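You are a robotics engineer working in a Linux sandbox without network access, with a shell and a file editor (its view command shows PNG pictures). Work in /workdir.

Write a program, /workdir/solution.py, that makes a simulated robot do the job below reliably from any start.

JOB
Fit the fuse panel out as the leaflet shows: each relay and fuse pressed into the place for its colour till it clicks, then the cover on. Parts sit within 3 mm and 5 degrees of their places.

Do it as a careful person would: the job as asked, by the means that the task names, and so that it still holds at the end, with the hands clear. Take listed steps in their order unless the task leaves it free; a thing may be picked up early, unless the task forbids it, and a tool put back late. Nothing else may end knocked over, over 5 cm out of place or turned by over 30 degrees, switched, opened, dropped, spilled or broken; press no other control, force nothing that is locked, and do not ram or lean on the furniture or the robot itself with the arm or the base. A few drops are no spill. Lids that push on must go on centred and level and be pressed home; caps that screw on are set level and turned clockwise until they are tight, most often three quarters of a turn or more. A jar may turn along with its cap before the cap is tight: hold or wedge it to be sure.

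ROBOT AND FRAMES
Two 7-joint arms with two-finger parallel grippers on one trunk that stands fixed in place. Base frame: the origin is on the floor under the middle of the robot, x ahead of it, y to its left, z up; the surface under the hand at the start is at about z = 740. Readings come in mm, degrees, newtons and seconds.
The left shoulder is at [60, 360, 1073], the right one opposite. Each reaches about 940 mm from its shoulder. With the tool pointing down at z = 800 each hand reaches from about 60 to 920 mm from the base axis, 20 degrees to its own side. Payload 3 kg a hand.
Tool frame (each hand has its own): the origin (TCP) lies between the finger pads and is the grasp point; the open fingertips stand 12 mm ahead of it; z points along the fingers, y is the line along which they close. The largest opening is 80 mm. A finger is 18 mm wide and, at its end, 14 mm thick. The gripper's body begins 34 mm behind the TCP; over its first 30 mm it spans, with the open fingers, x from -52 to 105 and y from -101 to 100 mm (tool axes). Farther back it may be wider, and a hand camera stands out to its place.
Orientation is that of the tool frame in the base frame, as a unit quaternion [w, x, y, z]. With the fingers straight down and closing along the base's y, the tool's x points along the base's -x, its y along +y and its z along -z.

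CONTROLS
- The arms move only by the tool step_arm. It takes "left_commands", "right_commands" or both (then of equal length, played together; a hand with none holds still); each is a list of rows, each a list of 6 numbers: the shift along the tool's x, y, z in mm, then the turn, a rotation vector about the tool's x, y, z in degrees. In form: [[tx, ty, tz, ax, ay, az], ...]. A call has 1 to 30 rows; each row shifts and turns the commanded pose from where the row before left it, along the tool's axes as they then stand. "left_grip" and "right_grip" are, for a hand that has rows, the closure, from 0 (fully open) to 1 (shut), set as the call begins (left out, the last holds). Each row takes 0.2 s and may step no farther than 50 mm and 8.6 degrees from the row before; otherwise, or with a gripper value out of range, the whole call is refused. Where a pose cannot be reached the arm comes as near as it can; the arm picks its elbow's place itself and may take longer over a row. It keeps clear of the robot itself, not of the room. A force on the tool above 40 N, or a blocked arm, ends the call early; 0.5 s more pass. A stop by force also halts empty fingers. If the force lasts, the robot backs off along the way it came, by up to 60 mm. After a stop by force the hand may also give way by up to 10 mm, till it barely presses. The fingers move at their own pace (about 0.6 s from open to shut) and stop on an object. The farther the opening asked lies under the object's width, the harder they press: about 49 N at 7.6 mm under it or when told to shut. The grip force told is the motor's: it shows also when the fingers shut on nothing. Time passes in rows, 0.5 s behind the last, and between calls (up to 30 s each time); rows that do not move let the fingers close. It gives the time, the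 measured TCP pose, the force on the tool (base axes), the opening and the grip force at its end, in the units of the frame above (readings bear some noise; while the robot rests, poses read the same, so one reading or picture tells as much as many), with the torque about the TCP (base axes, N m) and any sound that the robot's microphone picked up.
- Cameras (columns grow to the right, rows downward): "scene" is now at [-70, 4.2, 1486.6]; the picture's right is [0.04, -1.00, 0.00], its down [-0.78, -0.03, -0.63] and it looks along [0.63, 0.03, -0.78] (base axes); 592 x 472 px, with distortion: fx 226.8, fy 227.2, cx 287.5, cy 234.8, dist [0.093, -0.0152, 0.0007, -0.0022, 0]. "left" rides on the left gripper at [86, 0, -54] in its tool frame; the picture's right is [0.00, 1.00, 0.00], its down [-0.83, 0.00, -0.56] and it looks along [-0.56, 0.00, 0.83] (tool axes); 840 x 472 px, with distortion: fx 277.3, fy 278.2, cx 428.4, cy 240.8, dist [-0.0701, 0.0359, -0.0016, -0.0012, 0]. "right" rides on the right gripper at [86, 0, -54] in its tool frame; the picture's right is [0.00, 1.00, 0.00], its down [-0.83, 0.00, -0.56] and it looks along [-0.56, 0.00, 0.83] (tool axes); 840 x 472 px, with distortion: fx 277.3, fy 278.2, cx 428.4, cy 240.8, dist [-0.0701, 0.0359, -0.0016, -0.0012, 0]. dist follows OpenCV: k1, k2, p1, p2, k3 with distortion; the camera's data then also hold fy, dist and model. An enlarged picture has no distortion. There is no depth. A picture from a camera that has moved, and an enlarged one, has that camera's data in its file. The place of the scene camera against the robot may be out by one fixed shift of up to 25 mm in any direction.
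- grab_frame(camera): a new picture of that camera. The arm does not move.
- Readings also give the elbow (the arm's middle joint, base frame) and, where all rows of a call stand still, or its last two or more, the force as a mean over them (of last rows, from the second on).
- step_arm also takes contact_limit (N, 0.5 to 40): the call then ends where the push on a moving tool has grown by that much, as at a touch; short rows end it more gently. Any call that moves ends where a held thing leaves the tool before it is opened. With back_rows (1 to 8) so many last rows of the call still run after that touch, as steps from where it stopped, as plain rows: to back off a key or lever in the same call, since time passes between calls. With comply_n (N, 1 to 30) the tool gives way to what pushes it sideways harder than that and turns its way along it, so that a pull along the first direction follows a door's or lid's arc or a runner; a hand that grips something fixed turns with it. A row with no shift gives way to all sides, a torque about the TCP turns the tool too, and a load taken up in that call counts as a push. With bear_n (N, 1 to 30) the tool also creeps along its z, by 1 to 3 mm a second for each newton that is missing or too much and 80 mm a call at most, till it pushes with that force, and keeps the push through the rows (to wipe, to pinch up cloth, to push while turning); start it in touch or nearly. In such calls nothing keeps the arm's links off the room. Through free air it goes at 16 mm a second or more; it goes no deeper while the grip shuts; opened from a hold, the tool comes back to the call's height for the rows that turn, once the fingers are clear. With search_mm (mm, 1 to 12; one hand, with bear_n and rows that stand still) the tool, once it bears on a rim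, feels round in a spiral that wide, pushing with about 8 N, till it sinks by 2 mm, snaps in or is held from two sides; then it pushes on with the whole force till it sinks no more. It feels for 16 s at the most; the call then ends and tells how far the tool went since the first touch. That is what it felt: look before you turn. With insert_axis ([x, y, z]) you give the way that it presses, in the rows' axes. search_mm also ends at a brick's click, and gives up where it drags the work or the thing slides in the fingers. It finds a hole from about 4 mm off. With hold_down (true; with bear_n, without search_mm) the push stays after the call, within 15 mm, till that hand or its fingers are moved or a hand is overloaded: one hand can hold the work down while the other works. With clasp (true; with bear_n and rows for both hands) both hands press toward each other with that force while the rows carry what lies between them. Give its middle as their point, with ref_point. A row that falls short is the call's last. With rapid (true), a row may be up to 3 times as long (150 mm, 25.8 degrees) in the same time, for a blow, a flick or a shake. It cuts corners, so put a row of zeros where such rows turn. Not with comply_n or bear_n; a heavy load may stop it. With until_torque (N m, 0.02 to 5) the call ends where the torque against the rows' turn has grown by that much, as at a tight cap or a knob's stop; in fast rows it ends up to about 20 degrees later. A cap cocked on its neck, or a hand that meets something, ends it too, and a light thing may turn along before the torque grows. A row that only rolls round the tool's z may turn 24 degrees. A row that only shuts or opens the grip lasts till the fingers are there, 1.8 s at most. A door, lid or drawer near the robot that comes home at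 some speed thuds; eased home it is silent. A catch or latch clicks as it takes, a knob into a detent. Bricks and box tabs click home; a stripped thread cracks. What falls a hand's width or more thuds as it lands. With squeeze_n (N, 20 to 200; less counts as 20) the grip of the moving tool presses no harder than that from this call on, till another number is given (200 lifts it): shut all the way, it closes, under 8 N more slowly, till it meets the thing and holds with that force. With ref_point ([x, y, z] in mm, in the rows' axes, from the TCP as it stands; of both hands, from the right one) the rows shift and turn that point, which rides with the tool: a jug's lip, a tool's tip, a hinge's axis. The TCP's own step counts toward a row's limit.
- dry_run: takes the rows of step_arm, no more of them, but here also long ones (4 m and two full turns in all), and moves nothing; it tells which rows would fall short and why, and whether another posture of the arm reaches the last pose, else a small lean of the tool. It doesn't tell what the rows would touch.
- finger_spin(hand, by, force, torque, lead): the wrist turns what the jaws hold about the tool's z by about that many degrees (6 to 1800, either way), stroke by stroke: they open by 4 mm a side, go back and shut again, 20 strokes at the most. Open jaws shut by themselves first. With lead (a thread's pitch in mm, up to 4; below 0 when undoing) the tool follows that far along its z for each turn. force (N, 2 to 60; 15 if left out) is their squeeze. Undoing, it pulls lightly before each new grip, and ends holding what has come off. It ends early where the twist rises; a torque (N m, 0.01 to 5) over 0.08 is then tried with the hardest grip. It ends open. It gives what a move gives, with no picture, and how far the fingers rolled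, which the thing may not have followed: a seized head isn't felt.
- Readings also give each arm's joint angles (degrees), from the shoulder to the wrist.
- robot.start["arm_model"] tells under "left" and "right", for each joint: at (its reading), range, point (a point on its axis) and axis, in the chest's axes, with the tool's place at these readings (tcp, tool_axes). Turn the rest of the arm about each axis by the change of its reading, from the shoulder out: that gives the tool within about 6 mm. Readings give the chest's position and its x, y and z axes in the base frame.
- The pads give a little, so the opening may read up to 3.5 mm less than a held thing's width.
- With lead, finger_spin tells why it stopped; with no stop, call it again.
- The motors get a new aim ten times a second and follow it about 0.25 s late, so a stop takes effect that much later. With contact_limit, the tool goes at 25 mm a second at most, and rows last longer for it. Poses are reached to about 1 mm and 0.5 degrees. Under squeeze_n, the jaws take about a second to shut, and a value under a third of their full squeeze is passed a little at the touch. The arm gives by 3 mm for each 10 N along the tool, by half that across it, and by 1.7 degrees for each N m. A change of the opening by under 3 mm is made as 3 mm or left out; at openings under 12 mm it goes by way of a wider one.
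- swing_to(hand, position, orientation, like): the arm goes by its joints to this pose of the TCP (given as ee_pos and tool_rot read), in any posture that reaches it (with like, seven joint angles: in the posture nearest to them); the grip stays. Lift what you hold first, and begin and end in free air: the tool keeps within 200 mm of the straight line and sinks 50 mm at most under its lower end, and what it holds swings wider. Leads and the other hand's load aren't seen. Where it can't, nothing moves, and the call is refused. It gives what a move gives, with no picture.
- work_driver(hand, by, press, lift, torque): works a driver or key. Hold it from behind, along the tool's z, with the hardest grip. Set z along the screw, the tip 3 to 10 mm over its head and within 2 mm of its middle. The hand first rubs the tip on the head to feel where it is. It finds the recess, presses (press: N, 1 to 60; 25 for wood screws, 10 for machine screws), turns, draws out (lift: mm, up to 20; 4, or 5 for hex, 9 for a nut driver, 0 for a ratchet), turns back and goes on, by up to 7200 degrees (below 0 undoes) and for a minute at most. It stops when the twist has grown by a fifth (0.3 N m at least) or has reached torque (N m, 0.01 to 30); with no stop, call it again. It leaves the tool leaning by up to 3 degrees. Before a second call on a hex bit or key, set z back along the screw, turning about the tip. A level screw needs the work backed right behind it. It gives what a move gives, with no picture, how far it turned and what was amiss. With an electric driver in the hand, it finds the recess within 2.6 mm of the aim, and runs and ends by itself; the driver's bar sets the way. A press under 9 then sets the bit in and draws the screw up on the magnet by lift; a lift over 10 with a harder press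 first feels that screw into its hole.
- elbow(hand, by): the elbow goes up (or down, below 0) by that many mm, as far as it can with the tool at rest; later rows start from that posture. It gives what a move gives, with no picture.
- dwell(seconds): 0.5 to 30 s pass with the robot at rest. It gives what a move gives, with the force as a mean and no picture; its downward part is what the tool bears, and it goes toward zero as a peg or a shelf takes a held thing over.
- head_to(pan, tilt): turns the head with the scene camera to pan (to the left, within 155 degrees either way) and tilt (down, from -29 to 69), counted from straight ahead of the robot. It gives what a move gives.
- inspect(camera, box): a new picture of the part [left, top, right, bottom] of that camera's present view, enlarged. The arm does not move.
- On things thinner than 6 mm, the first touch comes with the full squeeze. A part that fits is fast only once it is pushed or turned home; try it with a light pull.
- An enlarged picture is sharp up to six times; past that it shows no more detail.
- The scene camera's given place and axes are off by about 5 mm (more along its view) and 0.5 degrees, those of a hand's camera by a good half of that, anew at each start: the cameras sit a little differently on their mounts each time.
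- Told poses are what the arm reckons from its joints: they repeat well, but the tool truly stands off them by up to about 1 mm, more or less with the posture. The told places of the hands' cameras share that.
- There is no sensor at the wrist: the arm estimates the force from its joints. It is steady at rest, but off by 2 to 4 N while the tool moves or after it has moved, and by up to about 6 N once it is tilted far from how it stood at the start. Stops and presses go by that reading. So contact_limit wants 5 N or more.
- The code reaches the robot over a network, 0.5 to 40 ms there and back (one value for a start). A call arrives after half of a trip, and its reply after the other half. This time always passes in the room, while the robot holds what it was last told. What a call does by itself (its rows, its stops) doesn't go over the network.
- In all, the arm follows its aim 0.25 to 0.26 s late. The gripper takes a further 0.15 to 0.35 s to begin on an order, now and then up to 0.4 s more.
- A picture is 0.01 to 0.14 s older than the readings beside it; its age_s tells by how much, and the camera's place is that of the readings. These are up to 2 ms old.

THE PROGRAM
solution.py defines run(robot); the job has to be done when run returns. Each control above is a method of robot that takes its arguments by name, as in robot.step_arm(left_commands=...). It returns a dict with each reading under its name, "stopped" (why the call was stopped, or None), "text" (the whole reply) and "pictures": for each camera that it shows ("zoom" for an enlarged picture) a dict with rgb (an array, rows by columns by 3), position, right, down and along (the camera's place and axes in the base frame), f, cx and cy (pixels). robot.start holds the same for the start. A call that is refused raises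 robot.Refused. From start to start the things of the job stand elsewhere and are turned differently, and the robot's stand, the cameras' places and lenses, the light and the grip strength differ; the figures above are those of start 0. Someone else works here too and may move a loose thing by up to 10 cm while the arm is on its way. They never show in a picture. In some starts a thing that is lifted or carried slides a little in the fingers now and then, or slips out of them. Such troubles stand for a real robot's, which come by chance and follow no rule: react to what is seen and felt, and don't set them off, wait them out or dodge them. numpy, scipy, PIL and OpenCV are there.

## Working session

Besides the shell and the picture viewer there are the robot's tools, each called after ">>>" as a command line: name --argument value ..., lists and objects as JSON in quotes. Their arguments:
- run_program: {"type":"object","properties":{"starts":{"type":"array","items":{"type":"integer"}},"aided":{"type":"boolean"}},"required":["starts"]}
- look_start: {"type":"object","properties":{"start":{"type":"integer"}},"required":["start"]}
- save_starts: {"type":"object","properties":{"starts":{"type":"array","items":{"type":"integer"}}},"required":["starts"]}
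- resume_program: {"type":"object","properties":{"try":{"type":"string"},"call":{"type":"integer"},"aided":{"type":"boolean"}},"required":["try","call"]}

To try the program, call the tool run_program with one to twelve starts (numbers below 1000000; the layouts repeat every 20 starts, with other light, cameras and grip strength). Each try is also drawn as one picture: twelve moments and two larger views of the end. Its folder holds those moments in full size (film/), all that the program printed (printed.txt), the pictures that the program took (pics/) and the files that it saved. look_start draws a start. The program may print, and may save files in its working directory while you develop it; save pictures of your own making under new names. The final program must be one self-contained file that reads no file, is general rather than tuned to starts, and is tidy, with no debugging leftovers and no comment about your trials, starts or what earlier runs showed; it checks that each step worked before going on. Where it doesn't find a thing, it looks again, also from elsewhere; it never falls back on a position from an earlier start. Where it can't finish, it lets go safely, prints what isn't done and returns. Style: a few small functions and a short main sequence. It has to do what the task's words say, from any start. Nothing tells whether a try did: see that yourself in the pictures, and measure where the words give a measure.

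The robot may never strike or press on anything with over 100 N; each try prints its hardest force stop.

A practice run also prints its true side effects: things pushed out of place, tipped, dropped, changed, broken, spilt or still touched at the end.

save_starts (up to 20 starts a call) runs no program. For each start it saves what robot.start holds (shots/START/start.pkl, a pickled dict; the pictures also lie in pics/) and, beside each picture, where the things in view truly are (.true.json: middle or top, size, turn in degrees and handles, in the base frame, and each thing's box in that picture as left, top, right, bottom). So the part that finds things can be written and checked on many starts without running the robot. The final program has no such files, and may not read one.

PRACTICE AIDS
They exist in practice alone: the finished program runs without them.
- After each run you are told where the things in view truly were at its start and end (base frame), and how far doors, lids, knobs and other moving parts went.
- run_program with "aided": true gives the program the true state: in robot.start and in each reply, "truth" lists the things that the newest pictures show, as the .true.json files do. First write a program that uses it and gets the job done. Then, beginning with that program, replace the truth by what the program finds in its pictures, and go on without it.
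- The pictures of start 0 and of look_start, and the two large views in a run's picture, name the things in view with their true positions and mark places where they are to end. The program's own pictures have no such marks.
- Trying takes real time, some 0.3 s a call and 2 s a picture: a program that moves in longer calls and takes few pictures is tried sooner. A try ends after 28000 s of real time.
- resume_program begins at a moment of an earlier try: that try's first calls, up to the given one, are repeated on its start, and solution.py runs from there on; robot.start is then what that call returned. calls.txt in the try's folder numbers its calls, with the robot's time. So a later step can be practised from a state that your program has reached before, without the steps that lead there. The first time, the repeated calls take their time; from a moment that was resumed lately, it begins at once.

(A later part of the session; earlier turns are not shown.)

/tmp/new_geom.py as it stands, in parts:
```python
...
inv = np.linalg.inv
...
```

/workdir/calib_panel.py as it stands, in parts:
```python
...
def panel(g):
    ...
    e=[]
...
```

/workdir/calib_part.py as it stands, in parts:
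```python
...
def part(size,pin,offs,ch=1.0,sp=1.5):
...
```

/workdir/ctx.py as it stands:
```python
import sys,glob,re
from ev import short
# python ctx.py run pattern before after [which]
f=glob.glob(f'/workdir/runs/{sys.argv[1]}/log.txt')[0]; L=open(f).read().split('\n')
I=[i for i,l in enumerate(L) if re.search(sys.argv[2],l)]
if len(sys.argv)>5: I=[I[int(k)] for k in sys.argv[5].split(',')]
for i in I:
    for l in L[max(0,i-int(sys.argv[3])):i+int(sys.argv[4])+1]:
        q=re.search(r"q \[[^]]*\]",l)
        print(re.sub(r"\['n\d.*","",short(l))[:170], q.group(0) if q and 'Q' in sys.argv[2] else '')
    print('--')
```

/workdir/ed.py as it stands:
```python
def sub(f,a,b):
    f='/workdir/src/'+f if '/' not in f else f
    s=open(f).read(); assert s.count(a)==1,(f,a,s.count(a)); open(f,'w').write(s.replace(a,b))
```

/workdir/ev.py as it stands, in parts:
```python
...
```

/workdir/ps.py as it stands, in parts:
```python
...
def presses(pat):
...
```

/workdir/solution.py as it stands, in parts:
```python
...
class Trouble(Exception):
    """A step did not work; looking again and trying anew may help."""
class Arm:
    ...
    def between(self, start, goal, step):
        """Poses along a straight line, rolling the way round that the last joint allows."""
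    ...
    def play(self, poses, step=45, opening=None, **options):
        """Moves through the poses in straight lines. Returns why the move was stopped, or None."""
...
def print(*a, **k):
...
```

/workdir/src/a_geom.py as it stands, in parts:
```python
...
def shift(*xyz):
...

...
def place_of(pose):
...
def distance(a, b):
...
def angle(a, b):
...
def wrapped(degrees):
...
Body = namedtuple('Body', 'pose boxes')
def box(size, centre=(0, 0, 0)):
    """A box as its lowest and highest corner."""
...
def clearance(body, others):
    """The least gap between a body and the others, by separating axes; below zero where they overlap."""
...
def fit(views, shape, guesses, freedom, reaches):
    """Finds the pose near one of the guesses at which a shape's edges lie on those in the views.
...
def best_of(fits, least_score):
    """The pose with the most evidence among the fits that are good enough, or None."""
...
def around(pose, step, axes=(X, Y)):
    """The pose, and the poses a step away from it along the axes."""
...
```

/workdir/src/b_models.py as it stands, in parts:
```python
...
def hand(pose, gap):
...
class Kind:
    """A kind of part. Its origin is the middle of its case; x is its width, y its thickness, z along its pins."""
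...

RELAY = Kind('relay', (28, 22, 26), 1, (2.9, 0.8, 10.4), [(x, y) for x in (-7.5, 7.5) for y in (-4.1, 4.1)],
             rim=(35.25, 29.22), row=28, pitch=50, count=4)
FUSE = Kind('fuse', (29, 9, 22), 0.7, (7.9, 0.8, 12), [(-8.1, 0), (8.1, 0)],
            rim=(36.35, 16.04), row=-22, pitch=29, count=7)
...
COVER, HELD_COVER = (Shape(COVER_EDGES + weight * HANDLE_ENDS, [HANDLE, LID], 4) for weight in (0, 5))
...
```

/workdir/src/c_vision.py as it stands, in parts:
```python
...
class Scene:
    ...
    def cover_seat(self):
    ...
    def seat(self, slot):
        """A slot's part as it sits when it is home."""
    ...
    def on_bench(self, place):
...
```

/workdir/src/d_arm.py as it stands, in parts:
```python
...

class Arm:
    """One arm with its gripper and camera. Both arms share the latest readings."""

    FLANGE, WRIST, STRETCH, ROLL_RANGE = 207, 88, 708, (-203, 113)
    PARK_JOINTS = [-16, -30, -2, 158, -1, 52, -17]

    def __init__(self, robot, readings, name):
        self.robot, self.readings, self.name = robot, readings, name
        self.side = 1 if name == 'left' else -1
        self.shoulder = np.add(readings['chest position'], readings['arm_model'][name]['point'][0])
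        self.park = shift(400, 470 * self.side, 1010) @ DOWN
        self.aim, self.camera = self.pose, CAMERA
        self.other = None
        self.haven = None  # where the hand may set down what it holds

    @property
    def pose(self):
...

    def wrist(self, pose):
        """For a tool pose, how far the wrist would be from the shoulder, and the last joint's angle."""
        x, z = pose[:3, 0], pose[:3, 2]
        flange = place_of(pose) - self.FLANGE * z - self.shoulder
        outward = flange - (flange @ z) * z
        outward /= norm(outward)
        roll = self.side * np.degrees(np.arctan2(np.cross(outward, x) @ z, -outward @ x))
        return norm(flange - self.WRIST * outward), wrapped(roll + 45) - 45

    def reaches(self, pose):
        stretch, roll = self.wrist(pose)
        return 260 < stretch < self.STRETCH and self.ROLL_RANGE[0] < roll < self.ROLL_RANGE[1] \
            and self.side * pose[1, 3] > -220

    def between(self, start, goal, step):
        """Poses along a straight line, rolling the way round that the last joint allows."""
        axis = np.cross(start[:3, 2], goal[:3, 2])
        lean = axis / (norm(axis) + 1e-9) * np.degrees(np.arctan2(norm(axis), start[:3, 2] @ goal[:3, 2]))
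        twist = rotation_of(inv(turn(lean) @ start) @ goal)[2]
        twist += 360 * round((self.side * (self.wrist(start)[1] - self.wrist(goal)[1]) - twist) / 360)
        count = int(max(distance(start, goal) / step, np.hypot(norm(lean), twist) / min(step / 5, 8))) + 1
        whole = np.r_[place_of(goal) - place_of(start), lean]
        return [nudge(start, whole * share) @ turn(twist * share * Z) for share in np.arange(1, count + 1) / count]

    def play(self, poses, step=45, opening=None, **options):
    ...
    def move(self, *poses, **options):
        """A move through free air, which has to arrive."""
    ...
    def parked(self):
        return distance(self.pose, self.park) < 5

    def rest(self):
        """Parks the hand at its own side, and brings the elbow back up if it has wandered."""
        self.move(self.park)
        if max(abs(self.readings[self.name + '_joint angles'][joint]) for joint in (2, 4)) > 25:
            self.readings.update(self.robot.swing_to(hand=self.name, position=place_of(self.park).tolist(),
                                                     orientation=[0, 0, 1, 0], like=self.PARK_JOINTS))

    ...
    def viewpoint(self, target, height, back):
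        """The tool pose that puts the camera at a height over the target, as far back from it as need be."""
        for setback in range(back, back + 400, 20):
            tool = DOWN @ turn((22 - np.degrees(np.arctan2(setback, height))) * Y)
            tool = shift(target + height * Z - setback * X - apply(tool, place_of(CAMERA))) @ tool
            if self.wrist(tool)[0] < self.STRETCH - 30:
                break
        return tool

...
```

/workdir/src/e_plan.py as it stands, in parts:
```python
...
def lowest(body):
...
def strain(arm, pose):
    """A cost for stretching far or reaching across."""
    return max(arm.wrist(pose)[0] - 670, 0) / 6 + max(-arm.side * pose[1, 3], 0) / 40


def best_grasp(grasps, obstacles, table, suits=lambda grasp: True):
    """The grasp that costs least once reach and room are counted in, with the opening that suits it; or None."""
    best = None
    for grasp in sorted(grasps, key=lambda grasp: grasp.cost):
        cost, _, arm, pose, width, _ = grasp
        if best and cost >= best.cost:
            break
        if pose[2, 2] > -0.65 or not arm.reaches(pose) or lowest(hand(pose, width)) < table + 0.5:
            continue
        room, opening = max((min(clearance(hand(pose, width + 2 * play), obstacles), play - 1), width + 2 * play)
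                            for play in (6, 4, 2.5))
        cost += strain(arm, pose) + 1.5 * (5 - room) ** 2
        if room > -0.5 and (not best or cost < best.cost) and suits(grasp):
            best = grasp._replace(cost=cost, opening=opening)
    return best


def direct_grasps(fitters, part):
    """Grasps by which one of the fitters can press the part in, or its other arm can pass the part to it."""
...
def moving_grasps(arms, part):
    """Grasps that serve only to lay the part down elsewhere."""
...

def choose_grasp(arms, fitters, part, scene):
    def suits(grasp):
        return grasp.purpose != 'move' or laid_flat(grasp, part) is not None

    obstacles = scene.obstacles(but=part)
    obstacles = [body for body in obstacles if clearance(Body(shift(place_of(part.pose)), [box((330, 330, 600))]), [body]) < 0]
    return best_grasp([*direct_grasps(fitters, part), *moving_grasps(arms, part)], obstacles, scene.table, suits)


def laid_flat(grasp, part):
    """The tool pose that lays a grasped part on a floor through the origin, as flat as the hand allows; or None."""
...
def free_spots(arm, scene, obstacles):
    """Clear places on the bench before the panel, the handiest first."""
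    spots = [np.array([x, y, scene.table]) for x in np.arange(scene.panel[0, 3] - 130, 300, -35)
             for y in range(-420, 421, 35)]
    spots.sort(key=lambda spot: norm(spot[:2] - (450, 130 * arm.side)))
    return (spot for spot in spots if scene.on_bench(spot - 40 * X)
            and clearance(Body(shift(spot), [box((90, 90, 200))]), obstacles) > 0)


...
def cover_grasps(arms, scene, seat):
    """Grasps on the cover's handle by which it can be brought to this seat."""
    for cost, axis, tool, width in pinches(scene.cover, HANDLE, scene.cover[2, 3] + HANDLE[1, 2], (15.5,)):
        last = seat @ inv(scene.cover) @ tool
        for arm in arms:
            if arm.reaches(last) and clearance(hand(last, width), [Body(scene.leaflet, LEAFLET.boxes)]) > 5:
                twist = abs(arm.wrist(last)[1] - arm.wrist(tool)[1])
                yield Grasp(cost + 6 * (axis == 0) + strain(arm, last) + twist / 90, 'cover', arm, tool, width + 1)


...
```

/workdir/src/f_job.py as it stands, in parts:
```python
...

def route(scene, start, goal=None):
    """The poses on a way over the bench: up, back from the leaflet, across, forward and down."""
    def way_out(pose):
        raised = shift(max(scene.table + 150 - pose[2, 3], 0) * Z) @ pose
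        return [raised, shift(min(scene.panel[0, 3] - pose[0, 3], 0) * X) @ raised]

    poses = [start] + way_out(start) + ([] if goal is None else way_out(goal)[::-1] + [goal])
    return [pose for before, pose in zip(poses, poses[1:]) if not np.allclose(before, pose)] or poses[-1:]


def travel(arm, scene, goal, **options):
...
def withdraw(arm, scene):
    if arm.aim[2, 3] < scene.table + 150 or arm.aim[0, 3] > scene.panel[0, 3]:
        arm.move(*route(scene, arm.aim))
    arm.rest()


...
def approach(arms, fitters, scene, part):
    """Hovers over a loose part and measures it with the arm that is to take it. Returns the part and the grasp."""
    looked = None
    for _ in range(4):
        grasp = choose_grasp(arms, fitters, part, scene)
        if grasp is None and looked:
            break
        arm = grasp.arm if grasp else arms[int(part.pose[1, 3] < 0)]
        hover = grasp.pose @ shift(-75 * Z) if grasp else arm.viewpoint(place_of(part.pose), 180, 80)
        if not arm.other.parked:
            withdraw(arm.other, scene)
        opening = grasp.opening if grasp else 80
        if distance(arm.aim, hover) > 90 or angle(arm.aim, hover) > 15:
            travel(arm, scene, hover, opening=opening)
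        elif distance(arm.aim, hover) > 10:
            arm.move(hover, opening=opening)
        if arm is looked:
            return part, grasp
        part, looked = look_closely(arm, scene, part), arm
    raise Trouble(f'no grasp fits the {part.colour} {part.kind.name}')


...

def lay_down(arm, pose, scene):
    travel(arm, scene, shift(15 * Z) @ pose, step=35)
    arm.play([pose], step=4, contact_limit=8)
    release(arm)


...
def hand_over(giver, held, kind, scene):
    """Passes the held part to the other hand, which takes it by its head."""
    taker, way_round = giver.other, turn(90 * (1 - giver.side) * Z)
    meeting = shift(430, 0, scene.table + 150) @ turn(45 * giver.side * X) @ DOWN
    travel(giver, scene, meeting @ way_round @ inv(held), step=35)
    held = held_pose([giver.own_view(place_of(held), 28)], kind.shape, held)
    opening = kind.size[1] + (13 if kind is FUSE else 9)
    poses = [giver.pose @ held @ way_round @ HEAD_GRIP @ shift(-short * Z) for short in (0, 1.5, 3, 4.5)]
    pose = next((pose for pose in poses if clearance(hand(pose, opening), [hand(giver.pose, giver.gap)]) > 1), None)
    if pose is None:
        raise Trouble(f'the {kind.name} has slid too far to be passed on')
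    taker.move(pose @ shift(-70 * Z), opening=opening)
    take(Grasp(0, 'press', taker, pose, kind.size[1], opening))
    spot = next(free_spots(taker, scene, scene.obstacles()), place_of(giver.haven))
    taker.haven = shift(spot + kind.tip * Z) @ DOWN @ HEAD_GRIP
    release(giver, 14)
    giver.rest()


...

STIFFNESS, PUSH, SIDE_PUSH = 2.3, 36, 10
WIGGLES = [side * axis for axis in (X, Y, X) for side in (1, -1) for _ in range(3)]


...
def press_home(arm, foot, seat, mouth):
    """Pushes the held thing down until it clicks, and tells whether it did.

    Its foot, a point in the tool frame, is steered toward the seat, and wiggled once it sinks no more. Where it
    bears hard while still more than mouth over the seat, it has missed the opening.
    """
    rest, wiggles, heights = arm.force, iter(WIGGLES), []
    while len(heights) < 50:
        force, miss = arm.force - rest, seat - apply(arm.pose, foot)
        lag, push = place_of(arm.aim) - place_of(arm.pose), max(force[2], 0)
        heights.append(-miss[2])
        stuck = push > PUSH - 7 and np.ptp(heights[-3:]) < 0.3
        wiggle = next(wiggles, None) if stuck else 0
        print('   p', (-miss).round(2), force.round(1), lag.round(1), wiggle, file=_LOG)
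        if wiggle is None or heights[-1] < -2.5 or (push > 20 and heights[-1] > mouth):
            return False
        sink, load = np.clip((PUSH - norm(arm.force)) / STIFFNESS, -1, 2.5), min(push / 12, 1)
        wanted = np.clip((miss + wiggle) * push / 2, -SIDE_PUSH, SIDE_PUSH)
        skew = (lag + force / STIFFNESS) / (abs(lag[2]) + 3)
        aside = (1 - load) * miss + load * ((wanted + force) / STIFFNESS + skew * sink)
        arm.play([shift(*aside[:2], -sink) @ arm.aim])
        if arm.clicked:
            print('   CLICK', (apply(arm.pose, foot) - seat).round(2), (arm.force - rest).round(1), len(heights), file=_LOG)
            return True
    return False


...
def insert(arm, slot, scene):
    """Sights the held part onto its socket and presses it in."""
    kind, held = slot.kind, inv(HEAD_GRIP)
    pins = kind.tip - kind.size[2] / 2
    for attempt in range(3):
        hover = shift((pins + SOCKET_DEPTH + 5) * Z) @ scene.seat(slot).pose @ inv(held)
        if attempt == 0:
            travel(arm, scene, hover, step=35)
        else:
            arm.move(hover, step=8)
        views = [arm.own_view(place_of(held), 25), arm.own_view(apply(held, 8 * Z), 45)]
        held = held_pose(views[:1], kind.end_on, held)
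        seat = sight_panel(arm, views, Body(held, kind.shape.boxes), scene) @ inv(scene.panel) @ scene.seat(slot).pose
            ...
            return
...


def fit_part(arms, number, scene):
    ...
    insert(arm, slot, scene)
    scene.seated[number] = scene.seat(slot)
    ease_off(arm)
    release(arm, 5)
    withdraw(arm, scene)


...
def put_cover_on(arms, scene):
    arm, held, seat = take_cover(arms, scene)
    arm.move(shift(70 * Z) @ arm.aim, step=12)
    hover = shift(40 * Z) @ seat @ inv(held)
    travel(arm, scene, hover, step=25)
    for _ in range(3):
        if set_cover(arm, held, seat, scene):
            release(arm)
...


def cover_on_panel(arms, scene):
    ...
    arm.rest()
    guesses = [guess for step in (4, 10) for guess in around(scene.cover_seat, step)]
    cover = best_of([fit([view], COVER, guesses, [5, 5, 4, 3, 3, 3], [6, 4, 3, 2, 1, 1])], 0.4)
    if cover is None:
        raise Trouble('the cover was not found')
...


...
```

```bash
cd /workdir && cat > /tmp/e.py <<'EOF'
from ed import sub
sub('b_models.py',"RELAY = Kind('relay', (28, 22, 26), 1, (2.9, 0.8, 10.4), [(x, y) for x in (-7.5, 7.5) for y in (-4.1, 4.1)],","RELAY = Kind('relay', (28.2, 22, 26.1), 0.95, (2.9, 0.8, 10.3), [(x, y) for x in (-7.5, 7.5) for y in (-4.1, 4.1)],")
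sub('b_models.py',"FUSE = Kind('fuse', (29, 9, 22), 0.7, (7.9, 0.8, 12),","FUSE = Kind('fuse', (29.2, 9, 21.6), 0.7, (7.9, 0.8, 12.3),")
# wrist
sub('d_arm.py',"""class Arm:
""","""Wrist = namedtuple('Wrist', 'stretch bend roll')


class Arm:
""")
sub('d_arm.py',"""    FLANGE, WRIST, STRETCH, ROLL_RANGE = 207, 88, 708, (-203, 113)
""","""    UPPER_ARM, FOREARM, FOREARM_OFFSET, WRIST, FLANGE = 327, 393, 12, 88, 207
    STRETCH, ROLL_RANGE = 708, (-203, 113)
""")
s=open('/workdir/src/d_arm.py').read()
a=s.index('    def wrist(self, pose):'); b=s.index('    def between')
s=s[:a]+'''    def wrist(self, pose):
        """For a tool pose with the elbow up: the wrist's distance from the shoulder, and its last two joints' angles."""
        x, z = pose[:3, 0], pose[:3, 2]
        flange = place_of(pose) - self.FLANGE * z - self.shoulder
        outward = flange - (flange @ z) * z
        outward /= norm(outward)
        roll = self.side * np.degrees(np.arctan2(np.cross(outward, x) @ z, -outward @ x))
        wrist = flange - self.WRIST * outward
        stretch = norm(wrist)
        cosine = (self.FOREARM ** 2 + stretch ** 2 - self.UPPER_ARM ** 2) / (2 * self.FOREARM * stretch)
        forearm_dip = np.arccos(min(cosine, 1)) - np.arcsin(wrist[2] / stretch)
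        tool_dip = np.arctan2(-z[2], z[:2] @ wrist[:2] / norm(wrist[:2]))
        return Wrist(stretch, np.degrees(tool_dip - forearm_dip) - self.FOREARM_OFFSET, wrapped(roll + 45) - 45)

    def reaches(self, pose, least_bend=-20):
        stretch, bend, roll = self.wrist(pose)
        return (260 < stretch < self.STRETCH and bend > least_bend and self.ROLL_RANGE[0] < roll < self.ROLL_RANGE[1]
                and self.side * pose[1, 3] > -220)

    def has_tried(self, pose):
        """How often the hand has been at about this pose for the step in hand."""
        return sum(distance(pose, tried) < 8 and angle(pose, tried) < 10 for tried in self.tried)

'''+s[b:]
open('/workdir/src/d_arm.py','w').write(s)
sub('d_arm.py',"(self.wrist(start)[1] - self.wrist(goal)[1])","(self.wrist(start).roll - self.wrist(goal).roll)")
sub('d_arm.py',"self.wrist(tool)[0] <","self.wrist(tool).stretch <")
sub('d_arm.py',"""        self.haven = None  # where the hand may set down what it holds
""","""        self.haven = None  # where the hand may set down what it holds
        self.tried = []  # where it has gripped or let go for the step in hand
""")
sub('e_plan.py','''    """A cost for stretching far or reaching across."""
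    return max(arm.wrist(pose)[0] - 670, 0) / 6 + max(-arm.side * pose[1, 3], 0) / 40
''','''    """A cost for stretching far, straightening the wrist or reaching across."""
    stretch, bend, _ = arm.wrist(pose)
    return max(stretch - 670, 0) / 6 + max(6 - bend, 0) / 3 + max(-arm.side * pose[1, 3], 0) / 40
''')
sub('e_plan.py',"cost += strain(arm, pose) + 1.5 * (5 - room) ** 2","cost += strain(arm, pose) + 1.5 * (5 - room) ** 2 + 8 * arm.has_tried(pose)")
sub('e_plan.py',"abs(arm.wrist(last)[1] - arm.wrist(tool)[1])","abs(arm.wrist(last).roll - arm.wrist(tool).roll)")
sub('e_plan.py','''def choose_grasp(arms, fitters, part, scene):
    def suits(grasp):
        return grasp.purpose != 'move' or laid_flat(grasp, part) is not None

    obstacles = scene.obstacles(but=part)
    obstacles = [body for body in obstacles if clearance(Body(shift(place_of(part.pose)), [box((330, 330, 600))]), [body]) < 0]
    return best_grasp([*direct_grasps(fitters, part), *moving_grasps(arms, part)], obstacles, scene.table, suits)
''','''def choose_grasp(arms, fitters, part, scene, at_hand=None):
    """The best grasp on a loose part, or None. The arm that is already at hand is favoured."""
    def suits(grasp):
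        return grasp.purpose != 'move' or laid_flat(grasp, part) is not None

    surroundings = Body(shift(place_of(part.pose)), [box((330, 330, 600))])
    obstacles = [body for body in scene.obstacles(but=part) if clearance(surroundings, [body]) < 0]
    grasps = [grasp._replace(cost=grasp.cost + 6 * (grasp.arm is not at_hand))
              for grasp in (*direct_grasps(fitters, part), *moving_grasps(arms, part))]
    return best_grasp(grasps, obstacles, scene.table, suits)
''')
sub('f_job.py',"choose_grasp(arms, fitters, part, scene)","choose_grasp(arms, fitters, part, scene, looked)")
sub('e_plan.py','''    spots = [np.array([x, y, scene.table]) for x in np.arange(scene.panel[0, 3] - 130, 300, -35)
             for y in range(-420, 421, 35)]
    spots.sort(key=lambda spot: norm(spot[:2] - (450, 130 * arm.side)))
    return (spot for spot in spots if scene.on_bench(spot - 40 * X)
            and clearance(Body(shift(spot), [box((90, 90, 200))]), obstacles) > 0)
''','''    spots = [np.array([x, y, scene.table]) for x in scene.panel[0, 3] - np.arange(115, 300, 30)
             for y in range(-420, 421, 30)]
    spots.sort(key=lambda spot: norm(spot[:2] - (scene.panel[0, 3] - 115, 60 * arm.side)))
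    return (spot for spot in spots if clearance(Body(shift(spot), [box((90, 90, 200))]), obstacles) > 0)
''')
sub('e_plan.py','''        if arm.reaches(place @ tool) and clearance(hand(place @ tool, grasp.width + 12), obstacles) > 6 \\
                and best_grasp(direct_grasps(fitters, lying), obstacles, scene.table):
            return place @ tool, lying
''','''        pose = place @ tool
        if (arm.reaches(pose, least_bend=6) and not arm.has_tried(pose)
                and clearance(hand(pose, grasp.width + 12), obstacles) > 6
                and best_grasp(direct_grasps(fitters, lying), obstacles, scene.table)):
            return pose, lying
''')
sub('f_job.py',"""    arm = grasp.arm
    arm.move(grasp.pose @ shift(-22 * Z), opening=grasp.opening, step=20)
""","""    arm = grasp.arm
    arm.tried.append(grasp.pose)
    arm.move(grasp.pose @ shift(-22 * Z), opening=grasp.opening, step=20)
""")
sub('f_job.py',"""def lay_down(arm, pose, scene):
    travel(arm, scene, shift(15 * Z) @ pose, step=35)
""","""def lay_down(arm, pose, scene):
    arm.tried.append(pose)
    travel(arm, scene, shift(15 * Z) @ pose, step=CARRYING)
""")
sub('f_job.py',"""    scene.seated[number] = scene.seat(slot)
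""","""    scene.seated[number] = scene.seat(slot)
    arm.tried, arm.other.tried = [], []
""")
# routes
sub('f_job.py','''def route(scene, start, goal=None):
    """The poses on a way over the bench: up, back from the leaflet, across, forward and down."""
    def way_out(pose):
        raised = shift(max(scene.table + 150 - pose[2, 3], 0) * Z) @ pose
''','''CARRYING = 28  # mm a row, with a thing in the hand


def route(scene, start, goal=None):
    """The poses on a low way over the bench: up, back from the leaflet, across, forward and down."""
    def way_out(pose):
        raised = shift(max(scene.table + 75 - lowest(hand(pose, 40)), scene.table + 100 - pose[2, 3], 0) * Z) @ pose
''')
sub('f_job.py',"""    if arm.aim[2, 3] < scene.table + 150 or arm.aim[0, 3] > scene.panel[0, 3]:
        arm.move(*route(scene, arm.aim))
    arm.rest()
""","""    arm.move(*route(scene, arm.aim), arm.park)
    arm.rest()
""")
sub('d_arm.py',"""        self.move(self.park)
        if max""","""        if not self.parked:
            self.move(self.park)
        if max""")
sub('d_arm.py',"return distance(self.pose, self.park) < 5","return distance(self.pose, self.park) < 5 and angle(self.pose, self.park) < 5")
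sub('f_job.py',"meeting = shift(430, 0, scene.table + 150) @","meeting = shift(max(scene.panel[0, 3] - 150, 470), 0, scene.table + 100) @")
sub('f_job.py',"meeting @ way_round @ inv(held), step=35)","meeting @ way_round @ inv(held), step=CARRYING)")
sub('f_job.py',"travel(arm, scene, hover, step=35)","travel(arm, scene, hover, step=CARRYING)")
sub('f_job.py',"""    arm.move(shift(70 * Z) @ arm.aim, step=12)
    hover = shift(40 * Z) @ seat @ inv(held)
    travel(arm, scene, hover, step=25)
""","""    hover = shift(40 * Z) @ seat @ inv(held)
    arm.move(shift((hover[2, 3] + 8 - arm.aim[2, 3]) * Z) @ arm.aim, step=12)
    travel(arm, scene, hover, step=CARRYING)
""")
# pressing
sub('f_job.py',"""STIFFNESS, PUSH, SIDE_PUSH = 2.3, 36, 10
WIGGLES = [side * axis for axis in (X, Y, X) for side in (1, -1) for _ in range(3)]
""","""STIFFNESS, SIDE_PUSH = 2.3, 10
EFFORTS = [(push, way) for push in (28, 35, 37) for way in (0 * X, X, -X, Y, -Y) for _ in range(2)]
""")
sub('f_job.py',"""    rest, wiggles, heights = arm.force, iter(WIGGLES), []
    while len(heights) < 50:
""","""    rest, stage, heights = arm.force, 1, []
    while stage < len(EFFORTS) and len(heights) < 80:
        effort, wiggle = EFFORTS[stage]
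""")
sub('f_job.py',"""        stuck = push > PUSH - 7 and np.ptp(heights[-3:]) < 0.3
        wiggle = next(wiggles, None) if stuck else 0
""","""        stage += push > effort - 7 and np.ptp(heights[-3:]) < 0.3
""")
sub('f_job.py',"if wiggle is None or heights[-1] < -2.5","if heights[-1] < -2.5")
sub('f_job.py',"np.clip((PUSH - norm(arm.force))","np.clip((effort - norm(arm.force))")
sub('f_job.py',"lag.round(1), wiggle, file=_LOG","lag.round(1), stage, file=_LOG")
# cover check
sub('f_job.py',"""    guesses = [guess for step in (4, 10) for guess in around(scene.cover_seat, step)]
    cover = best_of([fit([view], COVER, guesses, [5, 5, 4, 3, 3, 3], [6, 4, 3, 2, 1, 1])], 0.4)
""","""    guesses = [guess for step, lift in ((2, 0), (8, 4)) for guess in around(shift(lift * Z) @ scene.cover_seat, step)]
    fits = [fit([view], COVER, [guess], [4, 4, 1.5, 2, 2, 3], [4, 3, 2, 1, 1]) for guess in guesses]
    cover = best_of([found for found in fits if found.pose[2, 3] > scene.cover_seat[2, 3] - 2.5], 0.4)
""")
EOF
python /tmp/e.py && ./build dev && cat t_plan.py && python t_plan.py $(seq 0 19) 2>&1 | cut -c1-220
```

```text
1386 solution.py
from t_parts import *
st=pickle.load(open('shots/0/start.pkl','rb'))
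arms=[Arm(None,st,n) for n in ('left','right')]; arms[0].other,arms[1].other=arms[1],arms[0]
if __name__=='__main__':
  for s in map(int,sys.argv[1:]):
    sc=cached(s); out=[]; t0=time.time()
    for n,slot in enumerate(sc.slots):
        c=[p for p in sc.loose if p.colour==slot.colour] or [p for p in sc.loose if lookalikes(p.colour)==lookalikes(slot.colour)]
        if not c: out.append('MISSING'); continue
        p=c[0]; fitters=[a for a in arms if a.reaches(sc.seat(slot).pose@HEAD_GRIP)]
        try:
            g=choose_grasp(arms,fitters,p,sc)
            if not g: raise Trouble
            d=g.purpose!='move'
            if not d: laying_place(g,fitters,p,sc)
            room=clearance(hand(g.pose,g.opening),sc.obstacles(but=p))
            out.append(g.arm.name[0]+('' if d else '*%d/%d'%(g.width,np.degrees(np.arccos(-g.pose[2,2]))))+('(%.1f)'%room if room<3 else '')+('!' if not fitters else ''))
        except Trouble as e: out.append('FAIL%s%s'%(slot.colour,place_of(p.pose).round()))
        sc.loose=[q for q in sc.loose if q is not p]; sc.seated[n]=sc.seat(slot)
    g,seat=choose_cover_grasp(arms,sc)
    print(s,' '.join(out),'cover',g.arm.name[0],round(g.width),round(np.degrees(np.arccos(-g.pose[2,2]))),'%.0fs'%(time.time()-t0))
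0 r r*28/0 r*28/0 r l l l*29/0 l l l l*33/0 cover r 14 0 2s
1 r r r r(1.1) l*29/1 r l l l l*29/11 l cover r 14 0 2s
2 r r*28/0 r l l l l l*29/22 l*33/1 l r*33/0 cover r 14 22 2s
3 r*28/0 r r r l*29/11 l l l l l*29/11 l cover r 14 0 2s
4 r r r r l*29/22 l l l*29/11 l*33/0 l l cover r 14 0 2s
5 r l*36/22 r*36/1 r l*29/1 l*33/22 l*33/1 l*29/1 l l*29/1 l*33/11 cover r 14 22 3s
6 r*28/11 r r*28/22 r l l*33/1 l l*29/1 l l l cover r 14 0 2s
7 r r*28/0 r r l*33/22 l r l l l l cover r 14 0 2s
8 r*28/0 r l*36/0 r l*29/1 l l l*29/22 l l*33/2 l cover r 14 0 3s
9 r*28/0 r r l l l l l*29/11 l*29/11 l l cover r 14 0 2s
10 r r r l l l*33/11 l l l*44/0 l l cover r 14 0 2s
11 l r r r*28/11 l*29/22 l*33/0 r l r l l cover r 14 0 2s
12 r r*28/11 r r*44/22 l*33/0 l l l*33/0 l*33/0 l l cover r 14 0 3s
13 r*28/22 r r r l*29/33 l l l l*39/22 r l cover r 14 0 3s
14 r r l l*28/11 l*29/0 l l l l*33/11 l*33/11 l*33/0 cover r 14 0 3s
15 r r r r*28/3 l l r l r*33/11 l l*29/1 cover r 14 22 2s
16 r l*28/11 r r l*33/0 l l r l l*29/1 l cover r 14 0 2s
17 r*36/0 r r l l*33/0 r*33/11 l r r*29/22 l l cover r 14 0 2s
18 r l r*28/0 l l l l*42/0 l*29/1 l l*33/22 l cover r 14 0 2s
19 r r*36/22 r l l*29/0 l*29/0 l l l l l*44/0 cover r 56 22 2s
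```

```bash
cd /workdir && sed -i 's/scene.table + 100 - pose\[2, 3\], 0)/scene.table + 108 - pose[2, 3], 0)/' src/f_job.py && ./build dev
```

```text
1386 solution.py
```

>>> run_program --starts '[19,13,8,15]'

```text
start 19: the program ran to its end; ended at 983 s after 658 calls; force stops 1, the hardest at 42 N; side effects: none; picture: runs/027_start19/film.png
truly, at the start (base frame, mm): fuse panel cover middle [881.0, -333.0, 768.0], turned -94.0 degrees; green blade fuse middle [806.0, 144.0, 744.0], turned -30.0 degrees; red blade fuse middle [593.0, 309.0, 744.0], turned -165.0 degrees; yellow blade fuse middle [719.0, 323.0, 744.0], turned -171.0 degrees; blue blade fuse middle [798.0, 228.0, 744.0], turned -146.0 degrees; yellow blade fuse middle [647.0, 464.0, 744.0], turned 28.0 degrees; orange blade fuse middle [560.0, 154.0, 744.0], turned -20.0 degrees; green blade fuse middle [651.0, 381.0, 744.0], turned 161.0 degrees; white plug-in relay middle [591.0, 7.0, 751.0], turned 135.0 degrees; purple plug-in relay middle [740.0, -143.0, 751.0], turned -30.0 degrees; purple plug-in relay middle [835.0, -131.0, 751.0], turned -53.0 degrees; teal plug-in relay middle [480.0, -88.0, 751.0], turned -144.0 degrees; relay strip middle [685.0, -235.0, 749.0], turned -90.0 degrees; fuse strip middle [766.0, 395.0, 749.0], turned -86.0 degrees
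truly, at the end (base frame, mm): fuse panel cover middle [725.0, 50.0, 792.0], turned -90.0 degrees; green blade fuse middle [703.0, -37.0, 775.0], turned 90.0 degrees; red blade fuse middle [704.0, 108.0, 775.0], turned -90.0 degrees; yellow blade fuse middle [703.0, 21.0, 775.0], turned 90.0 degrees; blue blade fuse middle [703.0, 50.0, 775.0], turned 90.0 degrees; yellow blade fuse middle [703.0, 79.0, 775.0], turned 90.0 degrees; orange blade fuse middle [703.0, -8.0, 775.0], turned 90.0 degrees; green blade fuse middle [703.0, 137.0, 775.0], turned -90.0 degrees; white plug-in relay middle [753.0, 125.0, 779.0], turned -90.0 degrees; purple plug-in relay middle [753.0, 25.0, 779.0], turned -90.0 degrees; purple plug-in relay middle [753.0, 75.0, 778.0], turned -90.0 degrees; teal plug-in relay middle [753.0, -25.0, 778.0], turned 90.0 degrees
Setback: the right arm was stopped: stopped in row 4 (right hand): the held thing left the tool; the commanded pose is now the measured one.
Setback: the right arm was stopped: stopped in row 6 (right hand): the held thing left the tool; the commanded pose is now the measured one.

start 13: the program ran to its end; ended at 794 s after 563 calls; force stops 0; side effects: none; picture: runs/027_start13/film.png
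truly, at the start (base frame, mm): fuse panel cover middle [777.0, -424.0, 768.0], turned 12.0 degrees; green blade fuse middle [790.0, -23.0, 744.0], turned 143.0 degrees; red blade fuse middle [444.0, 125.0, 744.0], turned -114.0 degrees; yellow blade fuse middle [490.0, 209.0, 744.0], turned -36.0 degrees; blue blade fuse middle [673.0, 455.0, 744.0], turned 77.0 degrees; yellow blade fuse middle [641.0, 83.0, 748.0], turned 81.0 degrees; orange blade fuse middle [743.0, -108.0, 744.0], turned -24.0 degrees; green blade fuse middle [718.0, 294.0, 744.0], turned 141.0 degrees; white plug-in relay middle [800.0, -177.0, 751.0], turned -49.0 degrees; purple plug-in relay middle [426.0, -444.0, 751.0], turned -5.0 degrees; purple plug-in relay middle [447.0, -215.0, 751.0], turned 86.0 degrees; teal plug-in relay middle [759.0, -255.0, 751.0], turned 103.0 degrees; relay strip middle [585.0, -335.0, 749.0], turned -90.0 degrees; fuse strip middle [615.0, 255.0, 749.0], turned -90.0 degrees
truly, at the end (base frame, mm): fuse panel cover middle [625.0, -50.0, 792.0], turned 90.0 degrees; green blade fuse middle [603.0, 37.0, 775.0], turned 90.0 degrees; red blade fuse middle [603.0, 8.0, 775.0], turned 90.0 degrees; yellow blade fuse middle [603.0, -79.0, 775.0], turned 90.0 degrees; blue blade fuse middle [602.0, -50.0, 775.0], turned 90.0 degrees; yellow blade fuse middle [603.0, -21.0, 775.0], turned 90.0 degrees; orange blade fuse middle [604.0, -108.0, 775.0], turned -90.0 degrees; green blade fuse middle [603.0, -137.0, 775.0], turned 90.0 degrees; white plug-in relay middle [653.0, 25.0, 778.0], turned 90.0 degrees; purple plug-in relay middle [653.0, -25.0, 778.0], turned -90.0 degrees; purple plug-in relay middle [653.0, -75.0, 779.0], turned 90.0 degrees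; teal plug-in relay middle [653.0, -125.0, 778.0], turned -90.0 degrees; relay strip middle [585.0, -335.0, 749.0], turned -90.0 degrees; fuse strip middle [615.0, 255.0, 749.0], turned -90.0 degrees
Setback: the right arm was stopped: stopped in row 5 (right hand): the held thing left the tool; the commanded pose is now the measured one.

start 8: the program ran to its end; ended at 782 s after 546 calls; force stops 0; side effects: none; picture: runs/027_start8/film.png
truly, at the start (base frame, mm): fuse panel cover middle [758.0, -266.0, 768.0], turned -108.0 degrees; green blade fuse middle [529.0, 437.0, 744.0], turned 62.0 degrees; red blade fuse middle [714.0, 249.0, 744.0], turned 32.0 degrees; yellow blade fuse middle [697.0, 349.0, 744.0], turned 180.0 degrees; blue blade fuse middle [751.0, 164.0, 744.0], turned -135.0 degrees; yellow blade fuse middle [527.0, 161.0, 744.0], turned 72.0 degrees; orange blade fuse middle [433.0, 244.0, 744.0], turned 161.0 degrees; green blade fuse middle [459.0, 445.0, 744.0], turned 38.0 degrees; white plug-in relay middle [474.0, -46.0, 751.0], turned 98.0 degrees; purple plug-in relay middle [466.0, -252.0, 751.0], turned -88.0 degrees; purple plug-in relay middle [736.0, 89.0, 751.0], turned 98.0 degrees; teal plug-in relay middle [465.0, 118.0, 751.0], turned -84.0 degrees; relay strip middle [585.0, -185.0, 749.0], turned -90.0 degrees; fuse strip middle [578.0, 376.0, 749.0], turned -92.0 degrees; leaflet middle [896.0, 109.0, 873.0], turned -89.0 degrees
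truly, at the end (base frame, mm): fuse panel cover middle [625.0, 100.0, 792.0], turned -90.0 degrees; green blade fuse middle [603.0, 13.0, 775.0], turned 90.0 degrees; red blade fuse middle [603.0, 158.0, 775.0], turned 90.0 degrees; yellow blade fuse middle [603.0, 129.0, 775.0], turned 90.0 degrees; blue blade fuse middle [603.0, 100.0, 775.0], turned 90.0 degrees; yellow blade fuse middle [603.0, 71.0, 775.0], turned 90.0 degrees; orange blade fuse middle [603.0, 42.0, 775.0], turned 90.0 degrees; green blade fuse middle [603.0, 187.0, 775.0], turned 90.0 degrees; white plug-in relay middle [653.0, 175.0, 779.0], turned -90.0 degrees; purple plug-in relay middle [654.0, 125.0, 779.0], turned -90.0 degrees; purple plug-in relay middle [653.0, 75.0, 779.0], turned 90.0 degrees; teal plug-in relay middle [653.0, 25.0, 779.0], turned -90.0 degrees; fuse strip middle [578.0, 376.0, 749.0], turned -92.0 degrees; relay strip middle [585.0, -185.0, 749.0], turned -90.0 degrees

start 15: the program ran to its end; ended at 745 s after 528 calls; force stops 1, the hardest at 43 N; side effects: none; picture: runs/027_start15/film.png
truly, at the start (base frame, mm): fuse panel cover middle [863.0, -382.0, 768.0], turned 24.0 degrees; green blade fuse middle [771.0, 256.0, 744.0], turned 98.0 degrees; red blade fuse middle [598.0, 109.0, 744.0], turned 171.0 degrees; yellow blade fuse middle [780.0, -50.0, 744.0], turned 108.0 degrees; blue blade fuse middle [527.0, 179.0, 744.0], turned -121.0 degrees; yellow blade fuse middle [435.0, 11.0, 744.0], turned -105.0 degrees; orange blade fuse middle [587.0, 418.0, 744.0], turned 161.0 degrees; green blade fuse middle [545.0, 281.0, 744.0], turned -46.0 degrees; white plug-in relay middle [494.0, -426.0, 751.0], turned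 -113.0 degrees; purple plug-in relay middle [508.0, -109.0, 751.0], turned -153.0 degrees; purple plug-in relay middle [581.0, -472.0, 751.0], turned 5.0 degrees; teal plug-in relay middle [422.0, -227.0, 751.0], turned 22.0 degrees; relay strip middle [635.0, -335.0, 749.0], turned -90.0 degrees; fuse strip middle [665.0, 255.0, 749.0], turned -90.0 degrees
truly, at the end (base frame, mm): fuse panel cover middle [675.0, -50.0, 792.0], turned 90.0 degrees; green blade fuse middle [653.0, -137.0, 775.0], turned 90.0 degrees; red blade fuse middle [653.0, 8.0, 775.0], turned 90.0 degrees; yellow blade fuse middle [653.0, -79.0, 775.0], turned -90.0 degrees; blue blade fuse middle [653.0, -50.0, 775.0], turned 90.0 degrees; yellow blade fuse middle [653.0, -21.0, 775.0], turned -90.0 degrees; orange blade fuse middle [653.0, -108.0, 775.0], turned 90.0 degrees; green blade fuse middle [653.0, 37.0, 775.0], turned 90.0 degrees; white plug-in relay middle [703.0, 25.0, 778.0], turned -90.0 degrees; purple plug-in relay middle [703.0, -75.0, 778.0], turned -90.0 degrees; purple plug-in relay middle [703.0, -25.0, 778.0], turned -90.0 degrees; teal plug-in relay middle [703.0, -125.0, 778.0], turned 90.0 degrees; relay strip middle [635.0, -335.0, 749.0], turned -90.0 degrees; fuse strip middle [665.0, 255.0, 749.0], turned -90.0 degrees
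```

```bash
cd /workdir && cat > pk.py <<'EOF'
from ps import *
A=presses(sys.argv[1]+'*')
for r in dict.fromkeys(c['run'] for c in A):
    print(r.ljust(12),' '.join('%s%d/%d%s%s'%(c['kind'],max(c['P'][:,5].max(),(c['click'] or [0]*6)[5]),len(c['P']),'*'*len(c['stops']),'' if c['click'] else '!') for c in A if c['run']==r))
for k in 'RF':
  for arm in ('left','right'):
    K=np.array([c['click'] for c in A if c['kind']==k and c['click'] and c['arm']==arm])
    if len(K): print(k,arm,len(K),K.mean(0)[:6],K.std(0)[:3])
EOF
python pk.py 027; python ev.py 027 | cut -c1-150
```

```text
027_start13  R26/13 R19/9 R21/9 R33/29 F20/10 F26/14 F22/10 F19/9 F22/10 F36/31 F23/10
027_start15  R20/9 R22/10 R26/12 R36/38* F22/11 F21/10 F26/14 F21/10 F21/11 F23/10 F27/11
027_start19  R19/9 R27/13 R30/30 R28/23 F21/10 F26/11 F18/10 F18/10 F20/11 F18/11 F22/11
027_start8   R24/10 R27/14 R25/10 R30/28 F18/10 F18/9 F22/11 F22/11 F22/11 F22/11 F18/9
R left 12 [-0.02  0.17  0.63  0.77  2.58 24.95] [0.24 0.24 0.53]
R right 4 [-0.08 -0.21  0.33 -3.12 -6.65 26.07] [0.2  0.19 0.72]
F left 6 [ 0.2   0.08  0.49 -2.5   1.07 24.27] [0.26 0.15 0.59]
F right 22 [-0.05 -0.12  0.25 -0.06 -1.27 20.85] [0.19 0.19 0.49]
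== 027_start13
44 t70 right=14 -> [507.7, -58.7, 849.8] F [0.3, 0.3, 1.2] gap 0.0 STOP5 the held thing left the tool[
## Setback: the right arm was stopped: stopped in row 5 (right hand): the held thing left the tool; 
== 027_start15
197 t275 right=1 -> [703.2, -125.7, 798.2] F [-5.7, -0.4, 6.3] gap 21.3 STOP1 force passed its limit at 43 N (the readings are from after the stop)['n
== 027_start19
200 t297 right=13 -> [615.0, -13.7, 862.9] F [-0.7, 1.4, 3.0] gap 0.0 STOP4 the held thing left the tool['heard: thud', 
## Setback: the right arm was stopped: stopped in row 4 (right hand): the held thing left the tool; 
577 t843 right=6 -> [882.6, -334.2, 864.8] F [1.4, 1.3, 1.4] gap 1.5 STOP6 the held thing left the tool[
## Setback: the right arm was stopped: stopped in row 6 (right hand): the held thing left the tool; 
623 t927 right=1 bear_n=25 search_mm=4 -> [724.8, 50.3, 819.0] F [-0.2, -0.4, 1.0] gap 55.8 STOP1 force passed its limit at 42 N (the readings are fro
== 027_start8
```

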